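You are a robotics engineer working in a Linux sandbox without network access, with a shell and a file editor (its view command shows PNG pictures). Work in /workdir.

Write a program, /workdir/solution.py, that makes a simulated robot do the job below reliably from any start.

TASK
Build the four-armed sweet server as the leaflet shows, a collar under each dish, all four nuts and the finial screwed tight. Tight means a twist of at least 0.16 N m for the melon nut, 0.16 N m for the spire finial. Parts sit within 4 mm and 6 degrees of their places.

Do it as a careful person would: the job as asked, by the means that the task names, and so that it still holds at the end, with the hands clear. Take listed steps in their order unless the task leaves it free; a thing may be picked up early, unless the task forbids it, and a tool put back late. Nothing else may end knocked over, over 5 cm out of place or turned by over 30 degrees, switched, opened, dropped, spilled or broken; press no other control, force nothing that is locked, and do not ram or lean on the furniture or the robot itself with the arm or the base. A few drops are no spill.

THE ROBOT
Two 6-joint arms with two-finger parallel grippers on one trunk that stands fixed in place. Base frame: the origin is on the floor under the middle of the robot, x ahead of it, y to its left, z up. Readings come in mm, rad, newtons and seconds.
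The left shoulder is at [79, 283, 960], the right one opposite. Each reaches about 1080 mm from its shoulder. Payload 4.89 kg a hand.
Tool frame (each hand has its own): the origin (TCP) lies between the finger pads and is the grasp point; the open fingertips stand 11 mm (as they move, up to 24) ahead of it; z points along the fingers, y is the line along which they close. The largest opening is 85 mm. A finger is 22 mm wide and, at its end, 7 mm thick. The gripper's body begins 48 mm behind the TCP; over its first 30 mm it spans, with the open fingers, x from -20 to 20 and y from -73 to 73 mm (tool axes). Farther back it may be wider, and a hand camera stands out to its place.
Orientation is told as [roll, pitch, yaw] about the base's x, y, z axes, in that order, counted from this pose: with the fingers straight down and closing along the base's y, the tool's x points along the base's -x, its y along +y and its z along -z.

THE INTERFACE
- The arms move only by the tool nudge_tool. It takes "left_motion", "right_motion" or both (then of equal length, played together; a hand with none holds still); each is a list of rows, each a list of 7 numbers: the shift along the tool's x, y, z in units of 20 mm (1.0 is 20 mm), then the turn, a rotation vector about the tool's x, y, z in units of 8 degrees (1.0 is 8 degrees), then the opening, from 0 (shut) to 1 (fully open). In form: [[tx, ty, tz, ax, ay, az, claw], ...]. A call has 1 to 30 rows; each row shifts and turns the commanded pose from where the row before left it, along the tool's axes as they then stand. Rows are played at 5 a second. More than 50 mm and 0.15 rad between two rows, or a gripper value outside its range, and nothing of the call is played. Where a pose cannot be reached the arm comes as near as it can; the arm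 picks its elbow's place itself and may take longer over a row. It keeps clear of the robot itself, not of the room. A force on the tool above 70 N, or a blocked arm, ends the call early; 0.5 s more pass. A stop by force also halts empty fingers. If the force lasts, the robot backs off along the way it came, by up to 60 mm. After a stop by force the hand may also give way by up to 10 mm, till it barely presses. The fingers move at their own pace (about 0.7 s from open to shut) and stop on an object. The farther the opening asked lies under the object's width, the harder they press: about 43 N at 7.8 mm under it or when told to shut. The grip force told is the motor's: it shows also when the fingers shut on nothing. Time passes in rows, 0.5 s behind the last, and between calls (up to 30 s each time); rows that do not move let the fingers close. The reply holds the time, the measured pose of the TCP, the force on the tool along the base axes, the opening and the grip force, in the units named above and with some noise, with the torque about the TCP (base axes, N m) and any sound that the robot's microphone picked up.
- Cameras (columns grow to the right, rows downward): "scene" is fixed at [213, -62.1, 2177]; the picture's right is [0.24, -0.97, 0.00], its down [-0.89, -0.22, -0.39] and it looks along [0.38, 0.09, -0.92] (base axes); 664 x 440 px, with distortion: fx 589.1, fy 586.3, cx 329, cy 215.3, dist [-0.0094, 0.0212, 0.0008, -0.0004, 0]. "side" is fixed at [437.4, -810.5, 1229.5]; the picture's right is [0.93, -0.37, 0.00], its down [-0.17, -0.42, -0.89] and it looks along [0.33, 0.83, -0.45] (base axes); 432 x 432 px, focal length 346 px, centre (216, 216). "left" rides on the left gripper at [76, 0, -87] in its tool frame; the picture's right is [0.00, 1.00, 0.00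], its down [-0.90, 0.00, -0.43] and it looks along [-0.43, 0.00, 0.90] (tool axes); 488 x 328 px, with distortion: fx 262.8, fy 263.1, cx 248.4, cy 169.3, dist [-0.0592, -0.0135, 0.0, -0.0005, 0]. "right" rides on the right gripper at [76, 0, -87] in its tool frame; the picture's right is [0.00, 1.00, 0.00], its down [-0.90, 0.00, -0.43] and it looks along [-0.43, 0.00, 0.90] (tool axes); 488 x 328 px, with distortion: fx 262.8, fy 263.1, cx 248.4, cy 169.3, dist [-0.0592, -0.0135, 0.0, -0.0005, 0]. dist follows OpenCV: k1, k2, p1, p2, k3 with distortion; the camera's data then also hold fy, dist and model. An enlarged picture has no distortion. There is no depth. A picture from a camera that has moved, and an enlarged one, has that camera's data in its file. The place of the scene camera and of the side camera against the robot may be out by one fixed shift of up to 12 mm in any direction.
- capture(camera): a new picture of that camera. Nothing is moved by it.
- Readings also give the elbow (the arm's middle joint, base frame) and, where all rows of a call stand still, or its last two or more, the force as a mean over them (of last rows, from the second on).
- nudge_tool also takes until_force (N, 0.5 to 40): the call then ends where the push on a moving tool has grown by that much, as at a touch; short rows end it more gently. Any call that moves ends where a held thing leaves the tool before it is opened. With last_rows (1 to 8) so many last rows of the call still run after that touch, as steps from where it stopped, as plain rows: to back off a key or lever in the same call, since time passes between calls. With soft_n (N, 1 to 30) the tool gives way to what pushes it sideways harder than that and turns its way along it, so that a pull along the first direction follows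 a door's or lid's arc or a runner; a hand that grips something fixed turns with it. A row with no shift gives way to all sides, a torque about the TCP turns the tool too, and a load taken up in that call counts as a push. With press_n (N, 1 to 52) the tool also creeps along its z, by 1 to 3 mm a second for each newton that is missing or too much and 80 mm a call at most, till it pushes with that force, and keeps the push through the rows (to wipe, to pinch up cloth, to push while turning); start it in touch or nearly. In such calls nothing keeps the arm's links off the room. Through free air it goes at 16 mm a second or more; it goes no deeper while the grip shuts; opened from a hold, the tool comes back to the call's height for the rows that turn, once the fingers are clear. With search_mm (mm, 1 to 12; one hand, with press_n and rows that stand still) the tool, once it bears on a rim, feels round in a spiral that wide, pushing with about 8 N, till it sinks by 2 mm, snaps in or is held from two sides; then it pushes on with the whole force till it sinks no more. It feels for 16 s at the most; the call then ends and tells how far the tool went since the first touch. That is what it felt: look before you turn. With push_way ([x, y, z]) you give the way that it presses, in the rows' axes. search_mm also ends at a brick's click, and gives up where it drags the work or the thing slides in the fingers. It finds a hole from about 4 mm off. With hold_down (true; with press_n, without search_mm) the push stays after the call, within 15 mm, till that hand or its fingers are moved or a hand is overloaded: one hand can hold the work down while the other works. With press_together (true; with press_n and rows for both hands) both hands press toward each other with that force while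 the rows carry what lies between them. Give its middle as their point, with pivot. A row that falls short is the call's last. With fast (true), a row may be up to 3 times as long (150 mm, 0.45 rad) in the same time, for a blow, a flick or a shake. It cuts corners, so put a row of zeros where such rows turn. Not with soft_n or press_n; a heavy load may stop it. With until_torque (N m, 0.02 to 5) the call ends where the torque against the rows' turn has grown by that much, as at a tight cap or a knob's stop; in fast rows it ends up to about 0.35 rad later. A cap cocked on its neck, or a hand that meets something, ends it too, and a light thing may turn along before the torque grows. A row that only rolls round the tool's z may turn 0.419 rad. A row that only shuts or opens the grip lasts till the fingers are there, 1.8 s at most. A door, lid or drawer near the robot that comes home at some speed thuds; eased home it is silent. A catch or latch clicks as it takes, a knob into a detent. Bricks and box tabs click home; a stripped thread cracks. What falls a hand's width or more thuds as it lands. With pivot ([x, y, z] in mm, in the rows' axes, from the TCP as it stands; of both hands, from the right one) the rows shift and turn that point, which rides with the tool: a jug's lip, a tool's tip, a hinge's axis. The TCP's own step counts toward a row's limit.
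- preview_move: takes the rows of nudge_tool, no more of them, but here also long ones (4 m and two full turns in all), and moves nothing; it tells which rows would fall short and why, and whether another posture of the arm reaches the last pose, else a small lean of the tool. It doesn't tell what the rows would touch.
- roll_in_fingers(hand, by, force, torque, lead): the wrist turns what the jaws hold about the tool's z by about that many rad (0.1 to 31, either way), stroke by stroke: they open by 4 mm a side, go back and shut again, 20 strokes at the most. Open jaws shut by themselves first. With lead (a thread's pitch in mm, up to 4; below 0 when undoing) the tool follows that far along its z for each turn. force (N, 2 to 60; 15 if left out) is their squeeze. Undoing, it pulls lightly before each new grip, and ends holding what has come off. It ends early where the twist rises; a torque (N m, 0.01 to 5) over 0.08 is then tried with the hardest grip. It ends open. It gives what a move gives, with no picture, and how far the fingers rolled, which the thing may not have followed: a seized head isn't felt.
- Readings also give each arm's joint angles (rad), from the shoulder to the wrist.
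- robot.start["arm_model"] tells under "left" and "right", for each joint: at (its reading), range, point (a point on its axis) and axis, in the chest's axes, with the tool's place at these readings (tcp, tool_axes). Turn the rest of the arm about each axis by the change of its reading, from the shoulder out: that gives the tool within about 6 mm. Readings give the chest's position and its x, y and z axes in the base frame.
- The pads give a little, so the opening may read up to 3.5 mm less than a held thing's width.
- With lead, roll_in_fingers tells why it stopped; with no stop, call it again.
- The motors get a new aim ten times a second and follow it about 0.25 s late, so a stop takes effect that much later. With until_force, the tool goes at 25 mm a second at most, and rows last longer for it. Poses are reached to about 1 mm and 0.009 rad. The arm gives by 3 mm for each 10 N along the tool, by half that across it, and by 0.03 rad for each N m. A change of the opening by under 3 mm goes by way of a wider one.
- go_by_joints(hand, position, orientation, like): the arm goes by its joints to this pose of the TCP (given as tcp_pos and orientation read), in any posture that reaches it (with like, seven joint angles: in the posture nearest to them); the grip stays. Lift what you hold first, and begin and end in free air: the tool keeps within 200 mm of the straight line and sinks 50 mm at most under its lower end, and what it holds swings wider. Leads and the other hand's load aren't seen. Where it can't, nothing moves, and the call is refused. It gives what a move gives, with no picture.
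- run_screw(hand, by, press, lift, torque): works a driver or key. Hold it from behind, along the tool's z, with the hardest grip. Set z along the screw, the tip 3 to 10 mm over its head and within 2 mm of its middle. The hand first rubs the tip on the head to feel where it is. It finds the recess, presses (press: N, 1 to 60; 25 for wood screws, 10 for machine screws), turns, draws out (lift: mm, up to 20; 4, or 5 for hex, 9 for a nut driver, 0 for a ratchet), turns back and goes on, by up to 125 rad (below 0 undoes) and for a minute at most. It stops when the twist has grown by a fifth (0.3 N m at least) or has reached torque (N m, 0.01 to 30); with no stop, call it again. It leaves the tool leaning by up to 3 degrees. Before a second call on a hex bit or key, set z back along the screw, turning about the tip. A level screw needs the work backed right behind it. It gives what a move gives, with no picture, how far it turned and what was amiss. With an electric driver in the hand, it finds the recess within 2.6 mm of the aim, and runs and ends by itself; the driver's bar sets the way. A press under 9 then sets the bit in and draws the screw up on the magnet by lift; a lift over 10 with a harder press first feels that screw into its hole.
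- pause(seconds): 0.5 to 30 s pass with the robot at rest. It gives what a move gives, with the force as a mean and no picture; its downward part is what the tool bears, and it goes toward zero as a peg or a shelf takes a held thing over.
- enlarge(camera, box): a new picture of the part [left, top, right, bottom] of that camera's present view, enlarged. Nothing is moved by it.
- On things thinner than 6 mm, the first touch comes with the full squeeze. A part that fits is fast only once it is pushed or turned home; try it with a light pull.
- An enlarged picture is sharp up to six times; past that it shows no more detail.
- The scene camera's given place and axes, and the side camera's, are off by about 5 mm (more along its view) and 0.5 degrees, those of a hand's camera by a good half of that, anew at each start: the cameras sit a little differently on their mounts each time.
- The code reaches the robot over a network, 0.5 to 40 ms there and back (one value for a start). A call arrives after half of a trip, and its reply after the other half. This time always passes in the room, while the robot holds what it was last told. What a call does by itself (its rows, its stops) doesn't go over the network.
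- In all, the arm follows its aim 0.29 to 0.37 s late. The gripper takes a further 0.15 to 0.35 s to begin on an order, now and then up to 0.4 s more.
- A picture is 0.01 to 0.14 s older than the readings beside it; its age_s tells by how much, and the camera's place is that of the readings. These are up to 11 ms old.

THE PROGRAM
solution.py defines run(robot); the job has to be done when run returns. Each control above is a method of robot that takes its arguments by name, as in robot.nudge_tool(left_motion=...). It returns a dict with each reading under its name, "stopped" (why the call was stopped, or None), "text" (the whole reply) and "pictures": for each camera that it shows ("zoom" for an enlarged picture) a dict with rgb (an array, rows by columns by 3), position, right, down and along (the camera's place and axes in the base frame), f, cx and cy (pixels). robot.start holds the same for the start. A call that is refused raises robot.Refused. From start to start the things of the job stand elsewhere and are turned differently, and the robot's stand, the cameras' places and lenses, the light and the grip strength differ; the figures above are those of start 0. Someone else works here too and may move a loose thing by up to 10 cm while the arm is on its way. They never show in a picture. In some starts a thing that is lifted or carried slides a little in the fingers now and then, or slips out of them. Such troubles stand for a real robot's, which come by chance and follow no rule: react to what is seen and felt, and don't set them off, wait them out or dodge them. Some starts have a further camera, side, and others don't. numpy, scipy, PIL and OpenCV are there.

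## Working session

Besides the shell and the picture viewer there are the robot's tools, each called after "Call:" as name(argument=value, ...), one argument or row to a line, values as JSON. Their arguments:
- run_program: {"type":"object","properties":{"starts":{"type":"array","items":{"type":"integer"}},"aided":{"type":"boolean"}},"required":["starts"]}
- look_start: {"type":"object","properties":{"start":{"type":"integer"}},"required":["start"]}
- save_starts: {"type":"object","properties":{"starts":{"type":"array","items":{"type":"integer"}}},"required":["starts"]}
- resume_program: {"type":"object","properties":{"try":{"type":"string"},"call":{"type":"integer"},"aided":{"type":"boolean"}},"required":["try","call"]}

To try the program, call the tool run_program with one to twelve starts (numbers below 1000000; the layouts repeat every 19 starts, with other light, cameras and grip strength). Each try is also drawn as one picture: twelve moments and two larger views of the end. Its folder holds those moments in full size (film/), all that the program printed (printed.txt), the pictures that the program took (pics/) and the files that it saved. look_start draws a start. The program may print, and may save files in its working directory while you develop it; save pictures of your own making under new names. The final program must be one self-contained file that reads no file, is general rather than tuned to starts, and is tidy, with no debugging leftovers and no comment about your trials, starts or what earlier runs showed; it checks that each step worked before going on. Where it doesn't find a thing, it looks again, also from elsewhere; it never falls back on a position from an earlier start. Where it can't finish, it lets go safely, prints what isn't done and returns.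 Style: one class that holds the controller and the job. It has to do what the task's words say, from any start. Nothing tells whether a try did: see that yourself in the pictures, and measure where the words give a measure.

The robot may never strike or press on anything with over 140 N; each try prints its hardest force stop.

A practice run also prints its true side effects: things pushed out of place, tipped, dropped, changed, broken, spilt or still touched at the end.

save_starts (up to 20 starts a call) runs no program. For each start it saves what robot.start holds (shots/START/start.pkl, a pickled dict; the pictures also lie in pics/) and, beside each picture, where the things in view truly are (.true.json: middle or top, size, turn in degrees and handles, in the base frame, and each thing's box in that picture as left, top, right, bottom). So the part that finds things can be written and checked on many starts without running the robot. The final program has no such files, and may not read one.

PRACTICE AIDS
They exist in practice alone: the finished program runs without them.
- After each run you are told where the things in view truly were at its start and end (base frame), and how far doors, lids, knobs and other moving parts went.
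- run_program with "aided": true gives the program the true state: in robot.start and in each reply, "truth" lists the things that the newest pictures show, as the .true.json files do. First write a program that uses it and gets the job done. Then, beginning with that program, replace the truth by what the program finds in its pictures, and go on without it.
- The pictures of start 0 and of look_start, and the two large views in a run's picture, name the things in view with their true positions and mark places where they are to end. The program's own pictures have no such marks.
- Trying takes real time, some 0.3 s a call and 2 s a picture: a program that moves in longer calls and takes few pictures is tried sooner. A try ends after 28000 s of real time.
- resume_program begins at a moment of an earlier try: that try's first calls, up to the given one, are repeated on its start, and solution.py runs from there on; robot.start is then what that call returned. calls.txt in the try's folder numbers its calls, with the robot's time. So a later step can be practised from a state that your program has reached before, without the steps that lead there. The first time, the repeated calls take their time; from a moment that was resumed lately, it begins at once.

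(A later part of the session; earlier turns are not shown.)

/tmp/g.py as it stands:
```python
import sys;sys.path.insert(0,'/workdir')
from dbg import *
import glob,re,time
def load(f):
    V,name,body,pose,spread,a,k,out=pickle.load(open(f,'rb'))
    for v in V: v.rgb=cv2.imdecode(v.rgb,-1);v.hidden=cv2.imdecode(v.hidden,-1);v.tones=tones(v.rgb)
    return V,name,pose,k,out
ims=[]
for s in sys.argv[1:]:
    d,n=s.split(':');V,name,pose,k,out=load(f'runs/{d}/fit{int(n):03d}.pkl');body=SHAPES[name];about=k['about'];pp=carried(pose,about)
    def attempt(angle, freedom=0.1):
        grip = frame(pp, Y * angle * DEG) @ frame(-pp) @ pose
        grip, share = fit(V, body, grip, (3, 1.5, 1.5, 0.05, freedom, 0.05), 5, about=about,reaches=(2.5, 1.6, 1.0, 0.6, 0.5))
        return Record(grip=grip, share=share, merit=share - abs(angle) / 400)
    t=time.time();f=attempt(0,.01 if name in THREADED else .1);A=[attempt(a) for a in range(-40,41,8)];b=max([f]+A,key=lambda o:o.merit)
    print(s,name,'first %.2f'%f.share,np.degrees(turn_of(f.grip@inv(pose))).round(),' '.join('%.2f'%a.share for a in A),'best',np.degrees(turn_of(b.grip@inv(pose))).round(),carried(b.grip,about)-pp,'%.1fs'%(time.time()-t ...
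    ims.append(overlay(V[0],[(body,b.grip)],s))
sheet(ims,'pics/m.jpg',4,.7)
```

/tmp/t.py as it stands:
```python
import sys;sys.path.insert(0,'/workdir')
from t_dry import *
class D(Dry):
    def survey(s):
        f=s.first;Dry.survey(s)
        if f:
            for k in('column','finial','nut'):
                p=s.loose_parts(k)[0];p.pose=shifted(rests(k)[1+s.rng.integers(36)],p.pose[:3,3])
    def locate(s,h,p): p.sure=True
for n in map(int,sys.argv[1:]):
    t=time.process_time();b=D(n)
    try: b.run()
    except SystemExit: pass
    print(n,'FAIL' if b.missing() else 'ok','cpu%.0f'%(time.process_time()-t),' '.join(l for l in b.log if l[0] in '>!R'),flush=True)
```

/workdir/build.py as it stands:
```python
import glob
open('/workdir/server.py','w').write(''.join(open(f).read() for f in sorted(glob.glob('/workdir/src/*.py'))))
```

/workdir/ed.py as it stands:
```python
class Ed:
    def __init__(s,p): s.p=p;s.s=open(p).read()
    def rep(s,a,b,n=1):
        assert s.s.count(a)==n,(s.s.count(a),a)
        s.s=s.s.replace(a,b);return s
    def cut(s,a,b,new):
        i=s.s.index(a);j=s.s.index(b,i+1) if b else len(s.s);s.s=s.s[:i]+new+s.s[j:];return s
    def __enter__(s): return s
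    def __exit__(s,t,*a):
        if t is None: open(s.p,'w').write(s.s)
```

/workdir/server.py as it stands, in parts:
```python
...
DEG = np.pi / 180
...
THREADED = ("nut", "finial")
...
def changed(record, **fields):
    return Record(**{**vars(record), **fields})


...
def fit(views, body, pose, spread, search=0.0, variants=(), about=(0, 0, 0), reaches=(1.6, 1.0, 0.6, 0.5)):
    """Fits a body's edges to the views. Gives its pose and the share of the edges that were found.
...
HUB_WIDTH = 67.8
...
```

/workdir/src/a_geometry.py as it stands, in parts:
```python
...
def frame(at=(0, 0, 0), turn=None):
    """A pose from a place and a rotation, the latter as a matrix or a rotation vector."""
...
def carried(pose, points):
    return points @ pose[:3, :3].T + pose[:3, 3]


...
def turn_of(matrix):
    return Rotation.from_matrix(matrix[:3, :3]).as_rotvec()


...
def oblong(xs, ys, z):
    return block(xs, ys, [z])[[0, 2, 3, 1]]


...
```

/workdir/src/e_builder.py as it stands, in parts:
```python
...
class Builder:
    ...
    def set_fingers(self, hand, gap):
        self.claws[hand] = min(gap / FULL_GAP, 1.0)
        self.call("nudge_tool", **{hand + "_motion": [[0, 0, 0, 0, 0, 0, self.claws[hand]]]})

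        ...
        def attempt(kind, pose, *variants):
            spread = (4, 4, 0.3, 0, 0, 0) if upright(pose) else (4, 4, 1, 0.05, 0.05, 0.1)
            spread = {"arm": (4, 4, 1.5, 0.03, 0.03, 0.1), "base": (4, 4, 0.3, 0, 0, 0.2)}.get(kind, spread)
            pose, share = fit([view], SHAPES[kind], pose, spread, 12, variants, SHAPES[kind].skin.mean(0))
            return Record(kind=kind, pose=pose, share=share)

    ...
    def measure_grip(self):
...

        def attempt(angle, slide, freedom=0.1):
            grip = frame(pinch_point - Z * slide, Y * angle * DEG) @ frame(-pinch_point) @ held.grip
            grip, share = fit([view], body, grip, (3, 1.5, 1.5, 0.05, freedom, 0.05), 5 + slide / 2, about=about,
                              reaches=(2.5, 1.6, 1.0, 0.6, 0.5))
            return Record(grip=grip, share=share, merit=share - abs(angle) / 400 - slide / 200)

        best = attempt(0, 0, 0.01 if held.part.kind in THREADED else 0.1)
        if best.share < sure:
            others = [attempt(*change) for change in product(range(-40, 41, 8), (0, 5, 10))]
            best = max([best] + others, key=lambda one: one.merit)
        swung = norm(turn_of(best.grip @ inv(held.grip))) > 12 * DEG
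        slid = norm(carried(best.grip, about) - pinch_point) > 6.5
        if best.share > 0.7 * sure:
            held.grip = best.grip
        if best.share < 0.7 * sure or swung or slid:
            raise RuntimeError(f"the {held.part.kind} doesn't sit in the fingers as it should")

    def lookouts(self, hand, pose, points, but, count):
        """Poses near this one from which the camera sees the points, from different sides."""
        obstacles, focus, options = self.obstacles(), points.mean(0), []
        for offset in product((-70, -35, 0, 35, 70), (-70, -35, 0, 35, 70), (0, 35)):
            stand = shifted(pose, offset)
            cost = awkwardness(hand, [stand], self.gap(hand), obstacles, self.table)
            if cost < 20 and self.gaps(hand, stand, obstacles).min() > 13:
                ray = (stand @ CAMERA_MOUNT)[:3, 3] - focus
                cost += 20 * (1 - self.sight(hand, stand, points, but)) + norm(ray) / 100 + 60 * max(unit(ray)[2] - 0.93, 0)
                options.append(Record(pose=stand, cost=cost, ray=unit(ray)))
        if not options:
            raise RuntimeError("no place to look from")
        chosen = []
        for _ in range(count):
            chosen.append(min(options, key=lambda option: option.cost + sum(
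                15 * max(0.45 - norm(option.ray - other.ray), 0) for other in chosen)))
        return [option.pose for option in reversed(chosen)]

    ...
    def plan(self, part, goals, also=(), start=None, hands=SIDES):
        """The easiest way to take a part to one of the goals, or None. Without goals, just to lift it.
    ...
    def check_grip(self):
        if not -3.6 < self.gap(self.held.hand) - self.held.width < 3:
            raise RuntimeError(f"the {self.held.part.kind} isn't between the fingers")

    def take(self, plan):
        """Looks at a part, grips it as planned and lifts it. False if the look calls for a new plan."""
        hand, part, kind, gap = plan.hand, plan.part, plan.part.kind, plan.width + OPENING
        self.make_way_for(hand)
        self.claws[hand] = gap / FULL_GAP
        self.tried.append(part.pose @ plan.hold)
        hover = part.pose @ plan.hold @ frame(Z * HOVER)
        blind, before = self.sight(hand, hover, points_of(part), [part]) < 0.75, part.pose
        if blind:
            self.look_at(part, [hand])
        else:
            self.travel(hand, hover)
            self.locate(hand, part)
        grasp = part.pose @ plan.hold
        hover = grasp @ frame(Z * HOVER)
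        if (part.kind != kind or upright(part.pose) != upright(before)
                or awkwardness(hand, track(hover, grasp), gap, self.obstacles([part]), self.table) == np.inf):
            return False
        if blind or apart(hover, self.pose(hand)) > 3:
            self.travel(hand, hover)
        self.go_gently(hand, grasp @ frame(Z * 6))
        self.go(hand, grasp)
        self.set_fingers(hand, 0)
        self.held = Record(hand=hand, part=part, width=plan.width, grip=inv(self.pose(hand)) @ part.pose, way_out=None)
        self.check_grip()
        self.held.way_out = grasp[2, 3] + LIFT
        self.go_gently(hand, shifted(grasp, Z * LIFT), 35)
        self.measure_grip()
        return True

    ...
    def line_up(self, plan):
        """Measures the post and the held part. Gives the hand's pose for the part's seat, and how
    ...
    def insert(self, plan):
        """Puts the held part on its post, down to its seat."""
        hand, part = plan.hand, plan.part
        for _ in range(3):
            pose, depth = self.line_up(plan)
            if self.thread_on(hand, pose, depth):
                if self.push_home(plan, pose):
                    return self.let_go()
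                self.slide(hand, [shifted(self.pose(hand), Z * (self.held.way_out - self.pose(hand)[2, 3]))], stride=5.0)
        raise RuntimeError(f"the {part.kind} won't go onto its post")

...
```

View /workdir/pics/m.jpg

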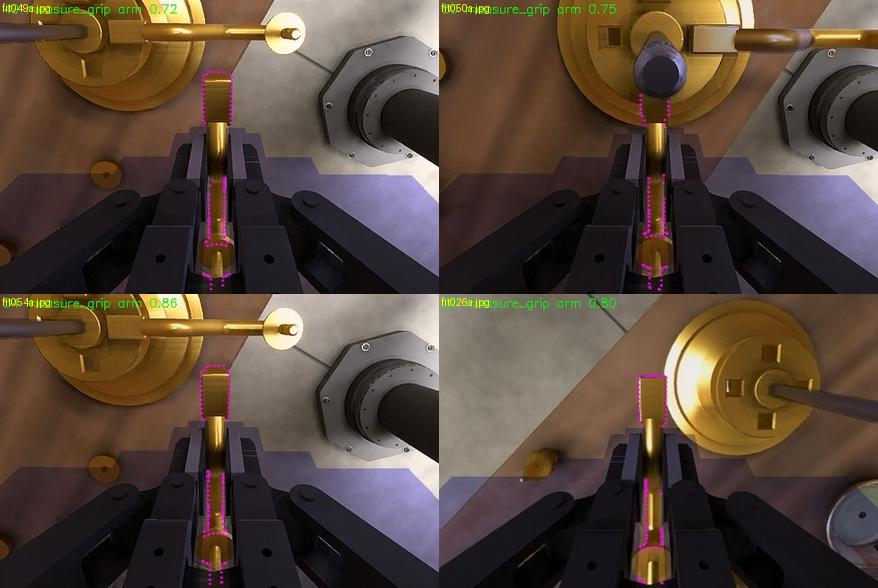

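```bash
cd /workdir && cat > /tmp/g4.py <<'E'
exec(open('/tmp/g.py').read().split('ims=[]')[0])
import re
A=SHAPES['arm'];B=changed(A,creases=A.creases+[oblong((-6.5,14.4),(-6.1,6.1),28.5)])
res={0:[],1:[]}
for r in sorted(glob.glob('runs/03[5-6]_*')):
  if r.endswith(('34','47')): continue
  for l in open(r+'/log.txt'):
    m=re.match(r'  fit(\d+) #\d+ measure_grip arm (\d\.\d\d)',l)
    if not m: continue
    V,name,pose,k,out=load(f'{r}/fit{int(m[1]):03d}.pkl');about=k['about'];pp=carried(pose,about);o=[]
    for j,body in enumerate((A,B)):
        R=[]
        for dx,dz,a in((0,0,0),(2,0,0),(-2,0,0),(0,-2,0),(0,2,0),(0,0,4),(0,0,-4)):
            grip = frame(pp+(dx,0,dz), Y * a * DEG) @ frame(-pp) @ pose
            g,s=fit(V, body, grip, (3, 1.5, 1.5, 0.05, .1, 0.05), 5, about=about,reaches=(2.5, 1.6, 1.0, 0.6, 0.5))
            R.append(np.r_[(g-pose)[[0,2],3],np.degrees(turn_of(g@inv(pose)))[1],s])
        R=np.array(R);o.append(f'{R[0].round(1)[:3]} {R[0,3]:.2f} sd{R.std(0)[:3].round(1)}');res[j].append(np.r_[abs(R[0]),R.std(0)])
    print(r[5:],m[1],'peg near' if pose[0,0]>0 else 'cup near',' | '.join(o),flush=True)
for j in res: print(np.mean(res[j],0))
E
OMP_NUM_THREADS=1 python /tmp/g4.py
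```

```text
035_start22 26 peg near [-1.4  1.5  2.6] 0.80 sd[0.8 1.4 1.5] | [ 0.3 -1.4 -0.1] 0.73 sd[1.3 2.1 1.8]
035_start22 27 peg near [-0.7 -0.3  0. ] 0.90 sd[0.9 1.  0.9] | [-0.6 -0.5 -0.2] 0.85 sd[1.  0.9 0.8]
035_start22 31 cup near [ 1.3 -0.8 -0.7] 0.96 sd[0.8 1.9 1.3] | [ 1.3 -0.7 -0.8] 0.94 sd[0.9 1.9 1.4]
035_start22 32 cup near [ 0.   0.9 -0.3] 0.89 sd[0.4 0.8 0.5] | [-0.   0.9 -0.3] 0.88 sd[0.4 0.8 0.6]
035_start22 36 cup near [ 0.5  0.1 -0.4] 0.76 sd[0.1 0.3 0.2] | [ 0.5  0.  -0.3] 0.73 sd[0.6 1.3 0.9]
035_start22 37 cup near [ 0.4  1.4 -1. ] 0.89 sd[0.2 0.6 0.4] | [ 0.4  1.2 -1. ] 0.77 sd[0.4 1.  0.7]
035_start25 37 cup near [-0.8 -0.6  0.9] 0.91 sd[0.4 0.3 0.4] | [-0.8 -0.6  0.9] 0.91 sd[0.5 0.4 0.4]
035_start25 41 cup near [ 0.9 -1.  -1.1] 0.92 sd[0.5 1.1 0.8] | [ 0.9 -1.  -1. ] 0.91 sd[0.7 1.7 1.2]
035_start25 42 cup near [ 0.6  0.4 -1.1] 0.86 sd[0.3 0.6 0.4] | [ 0.6  0.4 -1.1] 0.84 sd[0.3 0.6 0.4]
035_start25 46 peg near [-0.8  0.3  0.6] 0.80 sd[0.8 1.  0.8] | [ 0.  -0.7 -1.1] 0.83 sd[0.6 0.8 1.1]
035_start25 47 peg near [-0.6  0.3  1.6] 0.85 sd[1.  1.4 1.3] | [-0.9 -0.2  0.5] 0.80 sd[1.3 1.3 1.3]
035_start25 50 peg near [ 0.4 -0.8 -0.4] 0.87 sd[0.4 0.9 1.8] | [ 0.5 -1.2 -0.5] 0.82 sd[0.5 0.4 1.6]
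035_start25 54 cup near [ 0.6 -0.8 -0.6] 0.91 sd[0.4 0.9 0.6] | [ 0.5 -0.9 -0.5] 0.90 sd[0.7 1.7 1.2]
035_start25 56 peg near [ 0.6 -1.4 -0.6] 0.88 sd[0.3 0.7 1.1] | [ 0.6 -0.8 -0.2] 0.85 sd[0.9 0.6 1. ]
035_start25 60 cup near [ 1.  -1.3 -0.9] 0.89 sd[0.5 1.2 0.9] | [ 0.9 -1.3 -0.8] 0.88 sd[0.7 1.8 1.2]
035_start25 62 cup near [ 0.4 -0.5 -0.7] 0.98 sd[0.1 0.5 0.3] | [ 0.4 -0.5 -0.7] 0.96 sd[0.3 0.9 0.6]
035_start25 66 cup near [ 0.4 -0.3 -0.7] 0.91 sd[0.3 0.7 0.5] | [ 0.4 -0.4 -0.7] 0.91 sd[0.9 1.9 1.3]
035_start25 69 cup near [ 0.2  0.4 -0.4] 0.81 sd[0.  0.1 0. ] | [ 0.2  0.5 -0.4] 0.81 sd[0.6 0.1 0.3]
035_start25 72 peg near [ 0.4 -0.7 -0.8] 0.95 sd[1.  0.8 0.7] | [ 0.2 -0.9 -1.4] 0.87 sd[0.6 0.7 1.3]
035_start25 73 peg near [0.7 0.5 1.6] 0.83 sd[1.  1.6 1.2] | [0.7 0.5 1.6] 0.83 sd[1.  1.7 1.3]
035_start25 76 peg near [ 0.3 -0.3  0.1] 0.87 sd[1.  1.1 1.9] | [ 0.3 -1.2 -0.5] 0.87 sd[1.2 0.9 1.8]
035_start25 80 cup near [ 0.8 -0.5 -0.9] 0.90 sd[0.4 1.  0.7] | [ 0.8 -0.6 -0.8] 0.89 sd[0.9 2.1 1.4]
035_start25 83 cup near [ 1.1 -1.3 -1.1] 0.90 sd[0.7 1.6 1.1] | [ 1.  -1.3 -1.1] 0.88 sd[0.7 1.8 1.2]
035_start25 86 cup near [ 0.5 -1.3 -1.1] 0.88 sd[0.7 1.6 1.1] | [ 0.5 -1.4 -1.1] 0.87 sd[0.7 1.7 1.1]
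035_start25 89 cup near [ 0.9 -1.3 -0.9] 0.90 sd[0.6 1.4 1. ] | [ 0.9 -1.4 -0.9] 0.88 sd[0.7 1.8 1.2]
035_start25 92 cup near [ 1.1 -1.1 -1. ] 0.90 sd[0.6 1.4 0.9] | [ 1.1 -1.1 -1. ] 0.88 sd[0.7 1.7 1.1]
035_start25 95 cup near [ 1.2 -1.3 -1.1] 0.91 sd[0.6 1.5 1. ] | [ 1.2 -1.5 -1. ] 0.90 sd[0.7 1.7 1.2]
035_start25 98 cup near [ 1.  -1.1 -1. ] 0.89 sd[0.6 1.3 0.9] | [ 1.  -1.1 -1. ] 0.88 sd[0.7 1.8 1.2]
035_start25 101 cup near [ 0.7 -1.2 -1.1] 0.92 sd[0.5 1.3 0.9] | [ 0.8 -1.2 -1.1] 0.90 sd[0.7 1.7 1.1]
035_start25 104 cup near [ 0.6 -1.1 -1. ] 0.92 sd[0.5 1.2 0.8] | [ 0.6 -1.2 -1. ] 0.90 sd[0.7 1.7 1.1]
035_start25 107 cup near [ 1.1 -1.2 -1. ] 0.91 sd[0.6 1.5 1. ] | [ 1.1 -1.2 -1. ] 0.89 sd[0.7 1.8 1.2]
036_start23 25 cup near [ 0.2 -1.1 -0.4] 0.87 sd[0.7 1.8 1.2] | [ 0.2 -1.1 -0.4] 0.85 sd[0.7 1.8 1.2]
036_start23 26 cup near [ 0.7  0.6 -0.8] 0.90 sd[0.3 0.7 0.5] | [ 0.7  0.6 -0.8] 0.87 sd[0.5 1.1 0.7]
036_start23 30 cup near [ 0.2  0.  -0. ] 0.92 sd[0.2 0.5 0.3] | [ 0.3  0.  -0. ] 0.90 sd[0.8 1.7 1.2]
036_start23 31 cup near [ 0.6  0.5 -0.6] 0.87 sd[0.3 0.8 0.6] | [ 0.6  0.5 -0.7] 0.85 sd[0.4 1.  0.7]
036_start23 35 peg near [-0.6  0.4  0.6] 0.82 sd[1.4 0.7 0.9] | [-0.5 -0.5 -0.2] 0.92 sd[0.8 0.4 0.7]
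036_start23 36 peg near [-0.1 -0.3 -0.4] 0.88 sd[1.  1.2 0.5] | [ 0.  -0.5 -0.5] 0.80 sd[0.9 1.2 0.6]
036_start23 39 peg near [ 0.3 -0.5 -0.2] 0.93 sd[1.  1.1 0.9] | [ 0.3 -0.6 -0.2] 0.91 sd[1.  0.7 2. ]
036_start23 43 peg near [ 0.5 -1.1 -0.7] 0.86 sd[1.7 2.  1.7] | [ 2.6 -3.8 -1.9] 0.86 sd[1.4 1.8 1.5]
036_start23 44 peg near [ 0.2 -0.1  0.1] 0.91 sd[0.9 1.1 0.4] | [ 0.2 -0.1  0.1] 0.91 sd[0.9 1.1 0.4]
036_start44 33 cup near [-0.1  0.4  0.2] 0.94 sd[0.6 0.4 0.5] | [-0.1  0.4  0.2] 0.94 sd[0.7 0.5 0.6]
036_start44 34 cup near [ 1.8  1.2 -1.5] 0.93 sd[0.  0.1 0. ] | [ 0.8  0.2 -0.6] 0.88 sd[0.5 0.5 0.5]
036_start44 37 cup near [ 0.9  0.7 -2.2] 0.97 sd[0.2 0.4 0.3] | [ 0.9  0.8 -2.3] 0.95 sd[0.2 0.3 0.3]
036_start44 41 cup near [ 0.6 -1.1 -0.4] 0.89 sd[0.9 2.2 1.5] | [ 0.6 -1.1 -0.4] 0.88 sd[0.7 1.8 1.2]
036_start44 42 cup near [ 0.4  0.7 -0.6] 0.90 sd[0.4 0.9 0.6] | [ 0.4  0.7 -0.6] 0.89 sd[0.4 0.9 0.6]
036_start44 45 peg near [0.4 0.5 0.1] 0.95 sd[1.2 0.6 0.8] | [0.4 0.4 0.1] 0.92 sd[1.5 1.  2. ]
036_start44 49 peg near [0.1 1.1 0.2] 0.72 sd[1.2 1.5 2.3] | [0.7 1.3 0.8] 0.81 sd[0.9 0.6 1.5]
036_start44 50 peg near [-4.7 -0.2  1.3] 0.75 sd[1.7 1.6 2.4] | [-5.3 -0.6  0.5] 0.70 sd[1.6 1.5 2.4]
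036_start44 51 peg near [ 0.  -1.1 -0.9] 0.69 sd[1.3 2.  2.7] | [2.7 0.2 1.4] 0.75 sd[1.6 1.3 2.5]
036_start44 52 peg near [ 0.4 -0.6 -0.2] 0.71 sd[1.6 1.7 2.3] | [0.9 0.1 0.7] 0.76 sd[1.2 1.3 2.2]
036_start44 54 peg near [4.2 1.3 2.6] 0.86 sd[0.4 1.4 1.9] | [4.4 0.8 2. ] 0.85 sd[0.2 0.4 1.2]
036_start44 55 peg near [-2.8 -1.9 -2.4] 0.69 sd[2.2 1.1 1.6] | [-2.8 -1.9 -2.4] 0.69 sd[2.2 1.1 1.6]
036_start44 58 cup near [ 0.7 -1.  -0.1] 0.76 sd[0. 0. 0.] | [ 0.7 -1.  -0.1] 0.76 sd[0. 0. 0.]
036_start44 61 cup near [ 0.8 -0.6  0.1] 0.89 sd[0. 0. 0.] | [ 0.8 -0.5  0.2] 0.89 sd[0.  0.  0.1]
036_start44 65 peg near [-4.7  2.8  6.2] 0.95 sd[0.9 1.1 1.3] | [-5.3  3.4  6.7] 0.92 sd[0.8 0.8 1.2]
036_start44 66 peg near [ 2.4 -2.  -4.1] 0.79 sd[0.7 0.7 1.1] | [ 2.8 -2.3 -4.1] 0.77 sd[0.7 0.5 1.1]
036_start44 67 peg near [ 0.5 -1.1 -0.3] 0.87 sd[0.7 0.8 0.8] | [ 0.4 -1.  -0.1] 0.88 sd[0.5 0.6 0.6]
036_start53 34 cup near [ 0.2 -1.  -0.1] 0.94 sd[0.7 1.1 1. ] | [ 0.2 -1.  -0.1] 0.92 sd[0.9 1.6 1.3]
036_start53 35 cup near [ 1.   0.6 -1.4] 0.91 sd[0.4 1.  0.7] | [ 0.9  0.5 -1.3] 0.88 sd[0.4 1.1 0.7]
036_start53 36 cup near [ 0.   0.2 -0.1] 0.88 sd[0.5 1.2 0.8] | [-0.   0.1 -0. ] 0.87 sd[0.5 1.3 0.9]
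036_start53 37 cup near [ 0.1  0.3 -0.2] 0.89 sd[0.6 1.3 0.9] | [ 0.1  0.3 -0.2] 0.88 sd[0.6 1.4 0.9]
036_start53 39 cup near [-0.6 -0.5  0.8] 0.96 sd[0.6 0.8 0.8] | [-0.7 -0.5  0.8] 0.94 sd[1.  1.6 1.4]
036_start53 40 cup near [ 0.6  0.4 -0.7] 0.90 sd[0.4 1.  0.7] | [ 0.6  0.4 -0.7] 0.90 sd[0.4 1.  0.6]
036_start53 43 peg near [ 0.1 -1.2 -1.3] 0.71 sd[0.1 0.1 0.4] | [ 0.1 -1.2 -1.3] 0.71 sd[0.1 0.1 0.4]
036_start53 46 peg near [-0.2  0.2  0.2] 0.86 sd[0. 0. 0.] | [-0.2  0.2  0.3] 0.82 sd[0. 0. 0.]
036_start53 50 cup near [ 0.7 -0.3 -1.1] 0.86 sd[0.5 1.1 0.7] | [ 0.6 -0.4 -1. ] 0.85 sd[0.5 1.1 0.8]
036_start53 51 cup near [ 0.1  0.1 -0.1] 0.92 sd[0.4 1.  0.7] | [ 0. -0. -0.] 0.90 sd[0.4 1.  0.7]
036_start53 54 peg near [0.3 0.1 0. ] 0.90 sd[1.  0.6 0.7] | [ 0.4 -0.1 -0. ] 0.91 sd[0.9 0.6 1.9]
036_start53 58 cup near [ 0.1 -0.3 -0.5] 0.89 sd[0.4 0.9 0.6] | [ 0.  -0.4 -0.4] 0.89 sd[0.5 1.2 0.8]
036_start53 59 cup near [-0.   0.1  0. ] 0.90 sd[0.4 1.1 0.7] | [-0.   0.1  0. ] 0.89 sd[0.5 1.1 0.7]
[0.79 0.77 0.88 0.88 0.63 1.01 0.89 0.02]
[0.85 0.82 0.85 0.86 0.72 1.12 1.05 0.03]
```

```bash
cd /workdir && grep -h 'measure_grip [sl]' runs/03[2-6]_*/log.txt | cut -c1-100; grep -h 'measure_grip [cnf]' runs/036_*/log.txt | cut -c1-100 | head -40
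```

```text
  fit27 #867 measure_grip large dish 0.55 d [-0.45  4.05 -1.23] w [ 2.  -0.2 -0.7]
  fit29 #885 measure_grip large dish 0.60 d [ 1.23 -0.69  0.04] w [0.2 0.6 0.7]
  fit27 #125 measure_grip small dish 0.70 d [ 0.03  1.18 -0.64] w [ 2.1  1.5 -0.2]
  fit23 #97 measure_grip small dish 0.71 d [ 0.23 -0.6  -2.62] w [-3.4 -0.4 -0.7]
  fit68 #405 measure_grip small dish 0.69 d [-0.1   1.09 -0.24] w [2.8 0.3 0.8]
  fit72 #429 measure_grip small dish 0.76 d [ 0.96  0.54 -0.6 ] w [2.1 1.4 0. ]
  fit76 #456 measure_grip small dish 0.75 d [ 0.15 -1.17 -2.23] w [-0.9  0.1 -0.7]
  fit80 #480 measure_grip small dish 0.74 d [ 0.22  0.57 -0.74] w [2.4 0.6 0.4]
  fit110 #815 measure_grip large dish 0.61 d [ 0.74 -2.26  0.35] w [-2.2  0.8  0.6]
  fit23 #96 measure_grip small dish 0.78 d [ 0.01  0.17 -1.4 ] w [1.8 1.4 0.1]
  fit92 #555 measure_grip small dish 0.76 d [ 0.76 -0.96 -0.59] w [-2.2 -0.4 -0.8]
  fit96 #584 measure_grip small dish 0.73 d [ 0.04  1.29 -1.53] w [2.1 0.8 0.4]
  fit100 #611 measure_grip small dish 0.76 d [ 0.69 -1.21 -1.17] w [-1.8 -0.4  0. ]
  fit104 #638 measure_grip small dish 0.64 d [ 0.18  1.06 -1.35] w [1.9 0.9 0.1]
  fit134 #966 measure_grip large dish 0.65 d [ 0.71 -4.53 -1.38] w [-0.6  1.  -2.3]
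  fit94 #698 measure_grip small dish 0.87 d [0.6  0.15 0.06] w [ 2.5 -0.1  0. ]
  fit98 #727 measure_grip small dish 0.72 d [ 0.51 -1.19  0.21] w [-2.1 -0.8 -0.3]
  fit102 #754 measure_grip small dish 0.80 d [ 0.08 -0.37 -0.39] w [ 2.8  0.1 -0.6]
  fit106 #781 measure_grip small dish 0.75 d [-0.04 -0.93 -0.5 ] w [-2.2 -0.1 -0.8]
  fit166 #1445 measure_grip large dish 0.65 d [ 0.57 -3.47  0.01] w [-1.4  1.1 -0.2]
  fit23 #97 measure_grip small dish 0.72 d [ 0.24 -0.3  -1.52] w [-1.5 -0.4 -1. ]
  fit48 #269 measure_grip column 0.94 d [-0.72 -0.08  0.04] w [ 0.2 -0.5  0.4]
  fit52 #297 measure_grip collar 0.92 d [-0.38 -0.22  0.27] w [-0.5 -0.1  0. ]
  fit56 #324 measure_grip collar 0.94 d [ 0.02 -0.16 -0.14] w [-0.9  0.3  0.2]
  fit60 #349 measure_grip collar 0.94 d [0.41 0.06 0.02] w [-0.3  0.3  0.3]
  fit64 #377 measure_grip collar 0.94 d [ 0.31 -0.1  -0.19] w [-0.8  0.1  0.2]
  fit85 #509 measure_grip nut 0.88 d [0.08 0.36 0.39] w [ 0.1  1.7 -0.1]
  fit89 #572 measure_grip nut 0.96 d [-0.1  -0.37  0.31] w [0.3 2.  0.1]
  fit94 #634 measure_grip nut 0.83 d [ 0.21 -0.9  -0.38] w [ 0.4  1.2 -0.1]
  fit98 #700 measure_grip nut 1.00 d [-0.3   0.16  0.31] w [ 0.2  0.5 -0.1]
  fit102 #722 measure_grip nut 0.96 d [-0.07 -0.28  0.32] w [-1.   1.8  0.1]
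  fit106 #785 measure_grip collar 0.92 d [ 0.38  0.05 -0.41] w [-0.8  0.1 -0.3]
  fit115 #839 measure_grip finial 0.88 d [-0.04 -0.29  0.16] w [-0.3  0.4 -0.1]
  fit119 #930 measure_grip finial 0.94 d [0.06 0.5  0.17] w [-0.2  0.3 -0. ]
  fit123 #1020 measure_grip finial 0.93 d [ 0.02 -0.23  0.38] w [-0.3  0.5 -0.3]
  fit127 #1108 measure_grip finial 0.90 d [ 0.08 -0.05 -0.04] w [-0.3  0.5 -0. ]
  fit27 #114 measure_grip nut 0.90 d [ 0.08 -0.37 -0.26] w [-0.6  1.1  0. ]
  fit72 #406 measure_grip column 0.96 d [ 0.06 -0.33 -0.14] w [-0.1  0.3  0.1]
  fit76 #444 measure_grip collar 1.00 d [ 0.44  0.2  -1.01] w [-0.2 -0.2 -0.3]
  fit80 #469 measure_grip collar 0.95 d [ 0.19 -0.44 -1.34] w [ 0.9 -1.   0.4]
  fit84 #497 measure_grip collar 0.95 d [ 0.11  0.05 -0.71] w [-0.5  0.2  0.1]
  fit88 #525 measure_grip collar 0.96 d [ 0.47  0.3  -0.69] w [-0.8  0.2 -0. ]
  fit109 #662 measure_grip nut 0.91 d [ 0.19  0.05 -0.36] w [-0.   0.4  0.1]
  fit113 #726 measure_grip nut 0.90 d [ 0.66 -0.02  0.33] w [0.4 2.  0. ]
  fit118 #790 measure_grip nut 0.94 d [ 0.38 -0.13 -0.11] w [0.1 0.6 0.1]
  fit122 #852 measure_grip nut 0.96 d [ 0.43  0.23 -0.43] w [ 0.7  0.9 -0.2]
  fit126 #872 measure_grip nut 0.86 d [ 0.82  0.   -0.42] w [ 0.5  0.9 -0.2]
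  fit130 #939 measure_grip collar 0.90 d [-0.18  0.11 -0.61] w [-0.3  0.4 -0. ]
  fit139 #993 measure_grip finial 0.93 d [-0.32 -0.37 -0.7 ] w [ 0.   0.3 -0.1]
  fit143 #1089 measure_grip finial 0.88 d [ 1.   -0.58 -0.07] w [-0.   0.6  0.1]
  fit45 #348 measure_grip nut 0.68 d [5.82 1.77 0.61] w [ 0.3 -5.3  0.1]
  fit74 #559 measure_grip column 0.95 d [ 0.38  0.2  -0.49] w [-0.1  0.5  0.6]
  fit78 #589 measure_grip collar 0.94 d [-0.27  0.45  0.34] w [ 0.7  0.  -0.1]
  fit82 #616 measure_grip collar 0.88 d [-0.21  0.75  0.1 ] w [ 0.6 -1.4 -0.3]
  fit86 #643 measure_grip collar 0.92 d [-0.06 -0.56 -0.12] w [-0.6  0.2 -0.1]
  fit90 #668 measure_grip collar 0.94 d [-0.27  0.08 -0.25] w [-0.1  0.1  0. ]
  fit111 #812 measure_grip nut 0.96 d [ 0.52 -0.08 -0.4 ] w [-0.7 -8.9 -0.2]
  fit115 #855 measure_grip nut 0.95 d [-0.66  0.27  0.91] w [-0.9  1.6 -0.1]
  fit120 #919 measure_grip nut 0.93 d [0.21 0.81 0.24] w [-0.6  2.3  0.1]
  fit125 #982 measure_grip nut 0.90 d [ 0.82 -0.02 -0.85] w [-0.6 -8.9 -0.2]
  fit129 #1025 measure_grip nut 0.94 d [ 0.52  0.06 -0.3 ] w [ 1.  -8.2  0.1]
```

```bash
cd /workdir && python - <<'E'
from ed import Ed
with Ed('src/e_builder.py') as e:
    e.cut("        def attempt(angle, slide, freedom=0.1):","    def lookouts(",'''        def attempt(angle, slide, freedom=0.1):
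            grip = frame(pinch_point - Z * slide, Y * angle * DEG) @ frame(-pinch_point) @ held.grip
            return fit([view], body, grip, (3, 1.5, 1.5, 0.05, freedom, 0.05), 5 + slide / 2, about=about,
                       reaches=(2.5, 1.6, 1.0, 0.6, 0.5))

        grip, share = attempt(0, 0, 0.01 if held.part.kind in THREADED else 0.1)
        if share < sure:
            other = max((attempt(*change) for change in product(range(-40, 41, 8), (0, 5, 10))), key=lambda one: one[1])
            grip, share = other if other[1] > share + 0.2 else (grip, share)
        if share < 0.7 * sure:
            raise RuntimeError(f"the {held.part.kind} can't be made out in the fingers")
        held.grip, change = grip, grip @ inv(held.first)
        if norm(turn_of(change)) > 12 * DEG or norm(carried(change, pinch_point) - pinch_point) > 7.5:
            raise RuntimeError(f"the {held.part.kind} has slid in the fingers")

''')
    e.rep('''        self.held = Record(hand=hand, part=part, width=plan.width, grip=inv(self.pose(hand)) @ part.pose, way_out=None)
        self.check_grip()
        self.held.way_out''','''        self.grip(hand, part, plan.width)
        self.held.way_out''')
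    e.rep('''        self.set_fingers(hand, 0)
        self.grip(hand, part, plan.width)''','''        self.grip(hand, part, plan.width)''')
    e.rep('''        self.set_fingers(hand, 0)
        self.held = Record(hand=hand, part=base, width=HUB_WIDTH, grip=inv(self.pose(hand)) @ base.pose, way_out=None)
        self.check_grip()
''','''        self.grip(hand, base, HUB_WIDTH)
''')
    e.rep('''    def take(self, plan):''','''    def grip(self, hand, part, width):
        """Shuts the fingers on a part. held.grip is its pose in the hand; held.way_out is the height to
        which the hand has to rise before it can carry the part off, or None if it mustn't."""
        self.set_fingers(hand, 0)
        grip = inv(self.pose(hand)) @ part.pose
        self.held = Record(hand=hand, part=part, width=width, grip=grip, first=grip, way_out=None)
        self.check_grip()

    def take(self, plan):''')
    e.rep('''        for _ in range(3):
            pose, depth = self.line_up(plan)''','''        for _ in range(2):
            pose, depth = self.line_up(plan)''')
E
python build.py && (seq 0 18 | OMP_NUM_THREADS=1 xargs -P2 -n1 timeout 500 python t_dry.py > /tmp/dry.txt 2>&1 &) ; sleep 420; cat /tmp/dry.txt
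```

```text
0 ok cpu40 calls 461 rows2123 shifts 8 
1 ok cpu40 calls 452 rows2050 shifts 7 
3 ok cpu30 calls 384 rows1664 shifts 2 
2 ok cpu38 calls 429 rows1996 shifts 4 
4 ok cpu32 calls 394 rows1656 shifts 3 
5 ok cpu33 calls 398 rows1779 shifts 3 
7 ok cpu40 calls 435 rows1963 shifts 6 
6 ok cpu51 calls 471 rows2136 shifts 8 
9 ok cpu29 calls 379 rows1750 shifts 1 
8 ok cpu40 calls 429 rows1964 shifts 5 
10 ok cpu34 calls 420 rows1885 shifts 5 
11 ok cpu35 calls 404 rows1773 shifts 3 
12 ok cpu32 calls 407 rows1738 shifts 3 
13 ok cpu31 calls 398 rows1759 shifts 3 
14 ok cpu34 calls 424 rows1898 shifts 5 
15 ok cpu43 calls 458 rows2179 shifts 8 
16 ok cpu47 calls 430 rows2001 shifts 5 
17 ok cpu36 calls 419 rows1965 shifts 3 
18 ok cpu34 calls 410 rows1771 shifts 4 
```

```bash
cd /workdir && cp -r src /tmp/src_037 && (for n in 3 9; do OMP_NUM_THREADS=1 timeout 1500 python /tmp/t.py $n; done > /tmp/lying.txt 2>&1 &) ; echo started
```

```text
started
```

Call:
run_program(
  starts=[34,37,47,53],
)

```text
start 34: the program ran to its end; ended at 1685 s after 1063 calls; force stops 0; side effects: none; picture: runs/037_start34/film.png
truly, at the start (base frame, mm): sweet server base middle [912.0, -131.0, 825.0], turned -86.0 degrees; scroll arm middle [1007.0, -538.0, 764.0], turned 19.0 degrees; leaf collar middle [596.0, 33.0, 745.0], turned -174.0 degrees; small sweet dish middle [695.0, 47.0, 750.0], turned 41.0 degrees; scroll arm middle [880.0, -517.0, 749.0], turned 98.0 degrees; leaf collar middle [764.0, -91.0, 745.0], turned -75.0 degrees; small sweet dish middle [728.0, 257.0, 750.0], turned 70.0 degrees; scroll arm middle [904.0, -321.0, 764.0], turned 99.0 degrees; leaf collar middle [601.0, 206.0, 745.0], turned 5.0 degrees; small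 sweet dish middle [672.0, -129.0, 750.0], turned -13.0 degrees; scroll arm middle [936.0, -696.0, 764.0], turned 69.0 degrees; leaf collar middle [731.0, -300.0, 745.0], turned 2.0 degrees; small sweet dish middle [894.0, 254.0, 750.0], turned 11.0 degrees; flanged column middle [675.0, -489.0, 777.0], turned -136.0 degrees; leaf collar middle [789.0, -308.0, 745.0], turned 43.0 degrees; large sweet dish middle [710.0, -700.0, 750.0], turned 177.0 degrees
truly, at the end (base frame, mm): sweet server base middle [741.0, 38.0, 825.0], turned -76.0 degrees; scroll arm middle [723.0, 107.0, 808.0], turned 104.0 degrees; leaf collar middle [853.0, 67.0, 817.0], turned -171.0 degrees; small sweet dish middle [769.0, -75.0, 832.0], turned 25.0 degrees; scroll arm middle [758.0, -31.0, 808.0], turned -76.0 degrees; leaf collar middle [628.0, 9.0, 817.0], turned -38.0 degrees; small sweet dish middle [853.0, 67.0, 832.0], turned 48.0 degrees; scroll arm middle [672.0, 21.0, 808.0], turned -166.0 degrees; leaf collar middle [769.0, -74.0, 817.0], turned -25.0 degrees; small sweet dish middle [712.0, 150.0, 832.0], turned 17.0 degrees; scroll arm middle [810.0, 55.0, 808.0], turned 14.0 degrees; leaf collar middle [712.0, 150.0, 817.0], turned 32.0 degrees; small sweet dish middle [627.0, 9.0, 832.0], turned -4.0 degrees; flanged column middle [741.0, 38.0, 852.0], turned -83.0 degrees; leaf collar middle [741.0, 38.0, 895.0], turned 66.0 degrees; large sweet dish middle [741.0, 38.0, 910.0], turned -123.0 degrees
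#521 Setback: the left arm was stopped: stopped in row 8 (left hand): the held thing left the tool; the commanded pose is now the measured one
#548 Setback: the small dish isn't between the fingers
#1063 The sweet server is built.
wall 2879

start 37: the program ran to its end; ended at 1412 s after 951 calls; force stops 0; side effects: none; picture: runs/037_start37/film.png
truly, at the start (base frame, mm): sweet server base middle [818.0, -168.0, 825.0], turned -87.0 degrees; scroll arm middle [949.0, -394.0, 764.0], turned 24.0 degrees; leaf collar middle [690.0, 293.0, 745.0], turned 103.0 degrees; small sweet dish middle [826.0, 48.0, 750.0], turned 14.0 degrees; scroll arm middle [874.0, -488.0, 766.0], turned 0.0 degrees; leaf collar middle [645.0, 41.0, 745.0], turned -88.0 degrees; small sweet dish middle [774.0, 189.0, 750.0], turned -144.0 degrees; scroll arm middle [922.0, -623.0, 764.0], turned 143.0 degrees; leaf collar middle [663.0, 143.0, 745.0], turned 159.0 degrees; small sweet dish middle [658.0, -141.0, 750.0], turned 16.0 degrees; scroll arm middle [804.0, -330.0, 749.0], turned 70.0 degrees; leaf collar middle [756.0, -63.0, 745.0], turned -165.0 degrees; small sweet dish middle [1042.0, 115.0, 750.0], turned -80.0 degrees; flanged column middle [620.0, -269.0, 777.0], turned -13.0 degrees; leaf collar middle [704.0, -272.0, 745.0], turned 158.0 degrees; large sweet dish middle [701.0, -713.0, 750.0], turned -74.0 degrees
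truly, at the end (base frame, mm): sweet server base middle [645.0, -103.0, 825.0], turned -70.0 degrees; scroll arm middle [711.0, -79.0, 808.0], turned 20.0 degrees; leaf collar middle [645.0, -103.0, 895.0], turned 74.0 degrees; small sweet dish middle [604.0, 6.0, 832.0], turned 14.0 degrees; scroll arm middle [578.0, -128.0, 808.0], turned -160.0 degrees; leaf collar middle [536.0, -145.0, 817.0], turned -117.0 degrees; small sweet dish middle [535.0, -144.0, 832.0], turned -176.0 degrees; scroll arm middle [620.0, -37.0, 808.0], turned 110.0 degrees; leaf collar middle [753.0, -63.0, 817.0], turned 143.0 degrees; small sweet dish middle [754.0, -63.0, 832.0], turned 46.0 degrees; scroll arm middle [670.0, -170.0, 808.0], turned -70.0 degrees; leaf collar middle [685.0, -212.0, 817.0], turned 159.0 degrees; small sweet dish middle [685.0, -213.0, 832.0], turned -35.0 degrees; flanged column middle [645.0, -103.0, 852.0], turned -7.0 degrees; leaf collar middle [604.0, 5.0, 817.0], turned -128.0 degrees; large sweet dish middle [645.0, -104.0, 910.0], turned -29.0 degrees
#951 The sweet server is built.
wall 2519

start 47: the program ran to its end; ended at 1346 s after 938 calls; force stops 0; side effects: none; picture: runs/037_start47/film.png
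truly, at the start (base frame, mm): sweet server base middle [804.0, -65.0, 825.0], turned 59.0 degrees; scroll arm middle [874.0, -333.0, 766.0], turned 0.0 degrees; leaf collar middle [669.0, 260.0, 745.0], turned 99.0 degrees; small sweet dish middle [789.0, 193.0, 750.0], turned -93.0 degrees; scroll arm middle [874.0, -388.0, 766.0], turned 0.0 degrees; leaf collar middle [818.0, 103.0, 745.0], turned 165.0 degrees; small sweet dish middle [761.0, 313.0, 750.0], turned -3.0 degrees; scroll arm middle [1041.0, -476.0, 764.0], turned 171.0 degrees; leaf collar middle [912.0, 215.0, 745.0], turned -169.0 degrees; small sweet dish middle [662.0, 102.0, 750.0], turned -91.0 degrees; scroll arm middle [924.0, -569.0, 764.0], turned -40.0 degrees; leaf collar middle [1031.0, 61.0, 745.0], turned -112.0 degrees; small sweet dish middle [941.0, 353.0, 750.0], turned 91.0 degrees; flanged column middle [944.0, -218.0, 777.0], turned 70.0 degrees; leaf collar middle [926.0, -48.0, 745.0], turned -88.0 degrees; large sweet dish middle [693.0, -560.0, 750.0], turned 140.0 degrees
truly, at the end (base frame, mm): sweet server base middle [681.0, -35.0, 825.0], turned 57.0 degrees; scroll arm middle [720.0, 24.0, 808.0], turned 57.0 degrees; leaf collar middle [618.0, -133.0, 817.0], turned 69.0 degrees; small sweet dish middle [583.0, 28.0, 832.0], turned -109.0 degrees; scroll arm middle [741.0, -74.0, 808.0], turned -33.0 degrees; leaf collar middle [744.0, 62.0, 817.0], turned 165.0 degrees; small sweet dish middle [780.0, -99.0, 832.0], turned -35.0 degrees; scroll arm middle [622.0, 3.0, 808.0], turned 147.0 degrees; leaf collar middle [584.0, 28.0, 817.0], turned 166.0 degrees; small sweet dish middle [617.0, -133.0, 832.0], turned -105.0 degrees; scroll arm middle [643.0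, -95.0, 808.0], turned -123.0 degrees; leaf collar middle [681.0, -35.0, 895.0], turned -112.0 degrees; small sweet dish middle [745.0, 62.0, 832.0], turned 76.0 degrees; flanged column middle [682.0, -35.0, 852.0], turned 83.0 degrees; leaf collar middle [778.0, -99.0, 817.0], turned -90.0 degrees; large sweet dish middle [681.0, -34.0, 909.0], turned -177.0 degrees
#450 Setback: the right arm was stopped: stopped in row 11 (right hand): the held thing left the tool; the commanded pose is now the measured one
#938 The sweet server is built.
wall 2442

start 53: the program ran to its end; ended at 1546 s after 1035 calls; force stops 0; side effects: none; picture: runs/037_start53/film.png
truly, at the start (base frame, mm): sweet server base middle [912.0, -131.0, 825.0], turned -86.0 degrees; scroll arm middle [1007.0, -538.0, 764.0], turned 19.0 degrees; leaf collar middle [596.0, 33.0, 745.0], turned -174.0 degrees; small sweet dish middle [695.0, 47.0, 750.0], turned 41.0 degrees; scroll arm middle [880.0, -517.0, 749.0], turned 98.0 degrees; leaf collar middle [764.0, -91.0, 745.0], turned -75.0 degrees; small sweet dish middle [728.0, 257.0, 750.0], turned 70.0 degrees; scroll arm middle [904.0, -321.0, 764.0], turned 99.0 degrees; leaf collar middle [601.0, 206.0, 745.0], turned 5.0 degrees; small sweet dish middle [672.0, -129.0, 750.0], turned -13.0 degrees; scroll arm middle [936.0, -696.0, 764.0], turned 69.0 degrees; leaf collar middle [731.0, -300.0, 745.0], turned 2.0 degrees; small sweet dish middle [894.0, 254.0, 750.0], turned 11.0 degrees; flanged column middle [675.0, -489.0, 777.0], turned -136.0 degrees; leaf collar middle [789.0, -308.0, 745.0], turned 43.0 degrees; large sweet dish middle [710.0, -700.0, 750.0], turned 177.0 degrees
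truly, at the end (base frame, mm): sweet server base middle [752.0, 15.0, 825.0], turned -75.0 degrees; scroll arm middle [734.0, 84.0, 808.0], turned 105.0 degrees; leaf collar middle [723.0, 127.0, 817.0], turned -160.0 degrees; small sweet dish middle [781.0, -98.0, 832.0], turned 40.0 degrees; scroll arm middle [770.0, -54.0, 808.0], turned -75.0 degrees; leaf collar middle [781.0, -97.0, 817.0], turned -75.0 degrees; small sweet dish middle [865.0, 44.0, 832.0], turned 55.0 degrees; scroll arm middle [683.0, -3.0, 808.0], turned -165.0 degrees; leaf collar middle [640.0, -14.0, 817.0], turned -7.0 degrees; small sweet dish middle [722.0, 126.0, 832.0], turned 16.0 degrees; scroll arm middle [821.0, 33.0, 808.0], turned 15.0 degrees; leaf collar middle [864.0, 44.0, 817.0], turned 47.0 degrees; small sweet dish middle [639.0, -14.0, 832.0], turned -3.0 degrees; flanged column middle [751.0, 15.0, 852.0], turned -81.0 degrees; leaf collar middle [751.0, 15.0, 895.0], turned 73.0 degrees; large sweet dish middle [752.0, 14.0, 910.0], turned -124.0 degrees
#567 Setback: the small dish isn't where it was
#1035 The sweet server is built.
wall 2680
```

```bash
cd /workdir; cat /tmp/lying.txt; for r in runs/037_*; do echo == $r; grep -E '^!! (sunk|drawn|left|home|Set|Not)|^\*\* (nut|fin)' $r/log.txt | grep -v 'home 4 -\?[01]\.' | cut -c1-110; done
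```

```text
3 ok cpu41 >slide >armR30 >columR46 >nutR46 >finiaR7 >finiaR38
9 ok cpu43 >slide >columR53 >nutR0 >nutR38 >finiaR0 >finiaR38
== runs/037_start34
!! home 4 17.9 [ 3.6  2.1 -4.2]
!! home 7 -1.6 [-0.1  0.7  2.8]
!! Setback: the left arm was stopped: stopped in row 8 (left hand): the held thing left the tool; the commande
!! Setback: the small dish isn't between the fingers
!! home 4 -2.4 [ 0.8 -1.2  1. ]
!! sunk 6.11 [ 0.4 -0.9  3.8] 8.9 [ -0.05   0.11 -30.06]
!! drawn 4.91 None
!! left 0.7523939121123178 -2.073410438072659
** nut on 3 right #715 wall 1538
!! sunk 6.37 [-0.6 -0.5  3.9] 8.9 [ -1.     0.04 -29.35]
!! drawn 5.37 None
!! left 0.7523939121123178 -1.6496352458091728
** nut on 2 right #782 wall 1813
!! sunk 5.88 [-0.2  0.   2.4] 8.9 [ -0.08   0.14 -30.62]
!! drawn 5.18 None
!! left 0.7523939121123178 -1.614448731597223
** nut on 1 right #850 wall 2111
!! sunk 7.09 [1.2 0.  2.7] 8.9 [ -0.25  -0.1  -29.49]
!! drawn 5.59 None
!! left 0.7523939121123178 -1.8381717361233487
** nut on 0 left #940 wall 2449
!! sunk 7.0 [-1.1  1.4  3.8] 8.9 [ -0.39   0.27 -31.35]
!! drawn 6.2 None
!! left 0.7523939121123178 -1.5605655485892456
** finial on 4 right #1061 wall 2874
== runs/037_start37
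!! home 4 -2.5 [-1.8  0.3  2.1]
!! home 4 -2.1 [ 0.8 -0.3  0.8]
!! sunk 6.94 [-1.7 -1.   4.2] 8.9 [ -0.28   0.15 -29.17]
!! drawn 5.44 None
!! left 0.7523939121123178 -1.4496876080020187
** nut on 2 right #613 wall 1280
!! sunk 6.11 [-1.  -1.   2.7] 8.9 [  0.13   0.15 -30.49]
!! drawn 5.11 None
!! left 0.7523939121123178 -1.827990539211489
** nut on 0 right #678 wall 1545
!! sunk 6.06 [-1.6  0.4  3.1] 8.9 [  0.04   0.02 -29.71]
!! drawn 5.16 None
!! left 0.7523939121123178 -1.84967039054471
** nut on 1 right #746 wall 1815
!! sunk 6.15 [ 0.5 -1.2  2.9] 8.9 [  0.09   0.11 -30.26]
!! drawn 5.15 None
!! left 0.7523939121123178 -1.4890858654130672
** nut on 3 right #820 wall 2112
!! sunk 7.02 [-2.3 -0.2  3.4] 8.7 [ -0.29   0.11 -30.68]
!! drawn 6.22 None
!! left 0.7523939121123178 -1.3808415627841977
** finial on 4 right #949 wall 2515
== runs/037_start47
!! home 4 12.7 [-0.1 -0.2 -0.3]
!! home 7 12.7 [ 0.2 -1.2  0. ]
!! home 10 12.6 [ 0.3 -1.9  2. ]
!! home 12 12.0 [ 1.2 -1.5  0.9]
!! home 12 11.5 [ 0.5 -0.8  0.9]
!! Setback: the right arm was stopped: stopped in row 11 (right hand): the held thing left the tool; the comma
!! sunk 6.74 [0.8 1.3 3.2] 8.9 [ -0.66  -0.1  -29.04]
!! drawn 6.04 None
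!! left 0.7523939121123178 -2.0800111735549587
** nut on 2 right #613 wall 1242
!! sunk 6.39 [ 1.2 -0.7  1. ] 8.9 [ -0.68  -0.04 -29.12]
!! drawn 5.49 None
!! left 0.7523939121123178 -1.6646243709508697
** nut on 1 right #681 wall 1516
!! sunk 6.13 [ 0.3 -0.7  3.7] 8.9 [ -0.97  -0.07 -29.6 ]
!! drawn 5.23 None
!! left 0.7523939121123178 -1.4332117743622832
** nut on 3 right #749 wall 1782
!! sunk 6.79 [0.4 0.2 3.8] 8.9 [ -0.69  -0.1  -29.47]
!! drawn 5.29 None
!! left 0.7523939121123178 -1.8322948117194509
** nut on 0 right #813 wall 2032
!! sunk 7.29 [-0.6 -0.4  4.9] 9.5 [ -0.85  -0.04 -29.97]
!! drawn 6.09 None
!! left 0.7523939121123178 -1.5281788612797598
** finial on 4 right #936 wall 2439
== runs/037_start53
!! Setback: the small dish isn't where it was
!! sunk 6.65 [-0.2  3.   3.2] 8.9 [ -0.1   -0.05 -30.71]
!! drawn 4.95 None
!! left 0.7523939121123178 -1.6799327509391302
** nut on 3 right #682 wall 1364
!! sunk 6.38 [0.4 0.  4.3] 8.9 [ -0.64  -0.17 -29.53]
!! drawn 5.48 None
!! left 0.7523939121123178 -1.5743786970401679
** nut on 2 right #751 wall 1648
!! sunk 6.6 [-0.3  1.5  3. ] 8.9 [  0.14  -0.12 -30.33]
!! drawn 5.6 None
!! left 0.7523939121123178 -1.7821991021270258
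** nut on 1 right #819 wall 1932
!! sunk 6.61 [0.8 0.3 3.7] 8.9 [  0.16  -0.23 -29.83]
!! drawn 5.31 None
!! left 0.7523939121123178 -1.3937942193769421
** nut on 0 left #909 wall 2268
!! sunk 7.34 [0.4 0.6 3.9] 8.6 [  0.1   -0.03 -31.03]
!! drawn 6.34 None
!! left 0.7523939121123178 -1.5103997540513208
** finial on 4 right #1033 wall 2676
```

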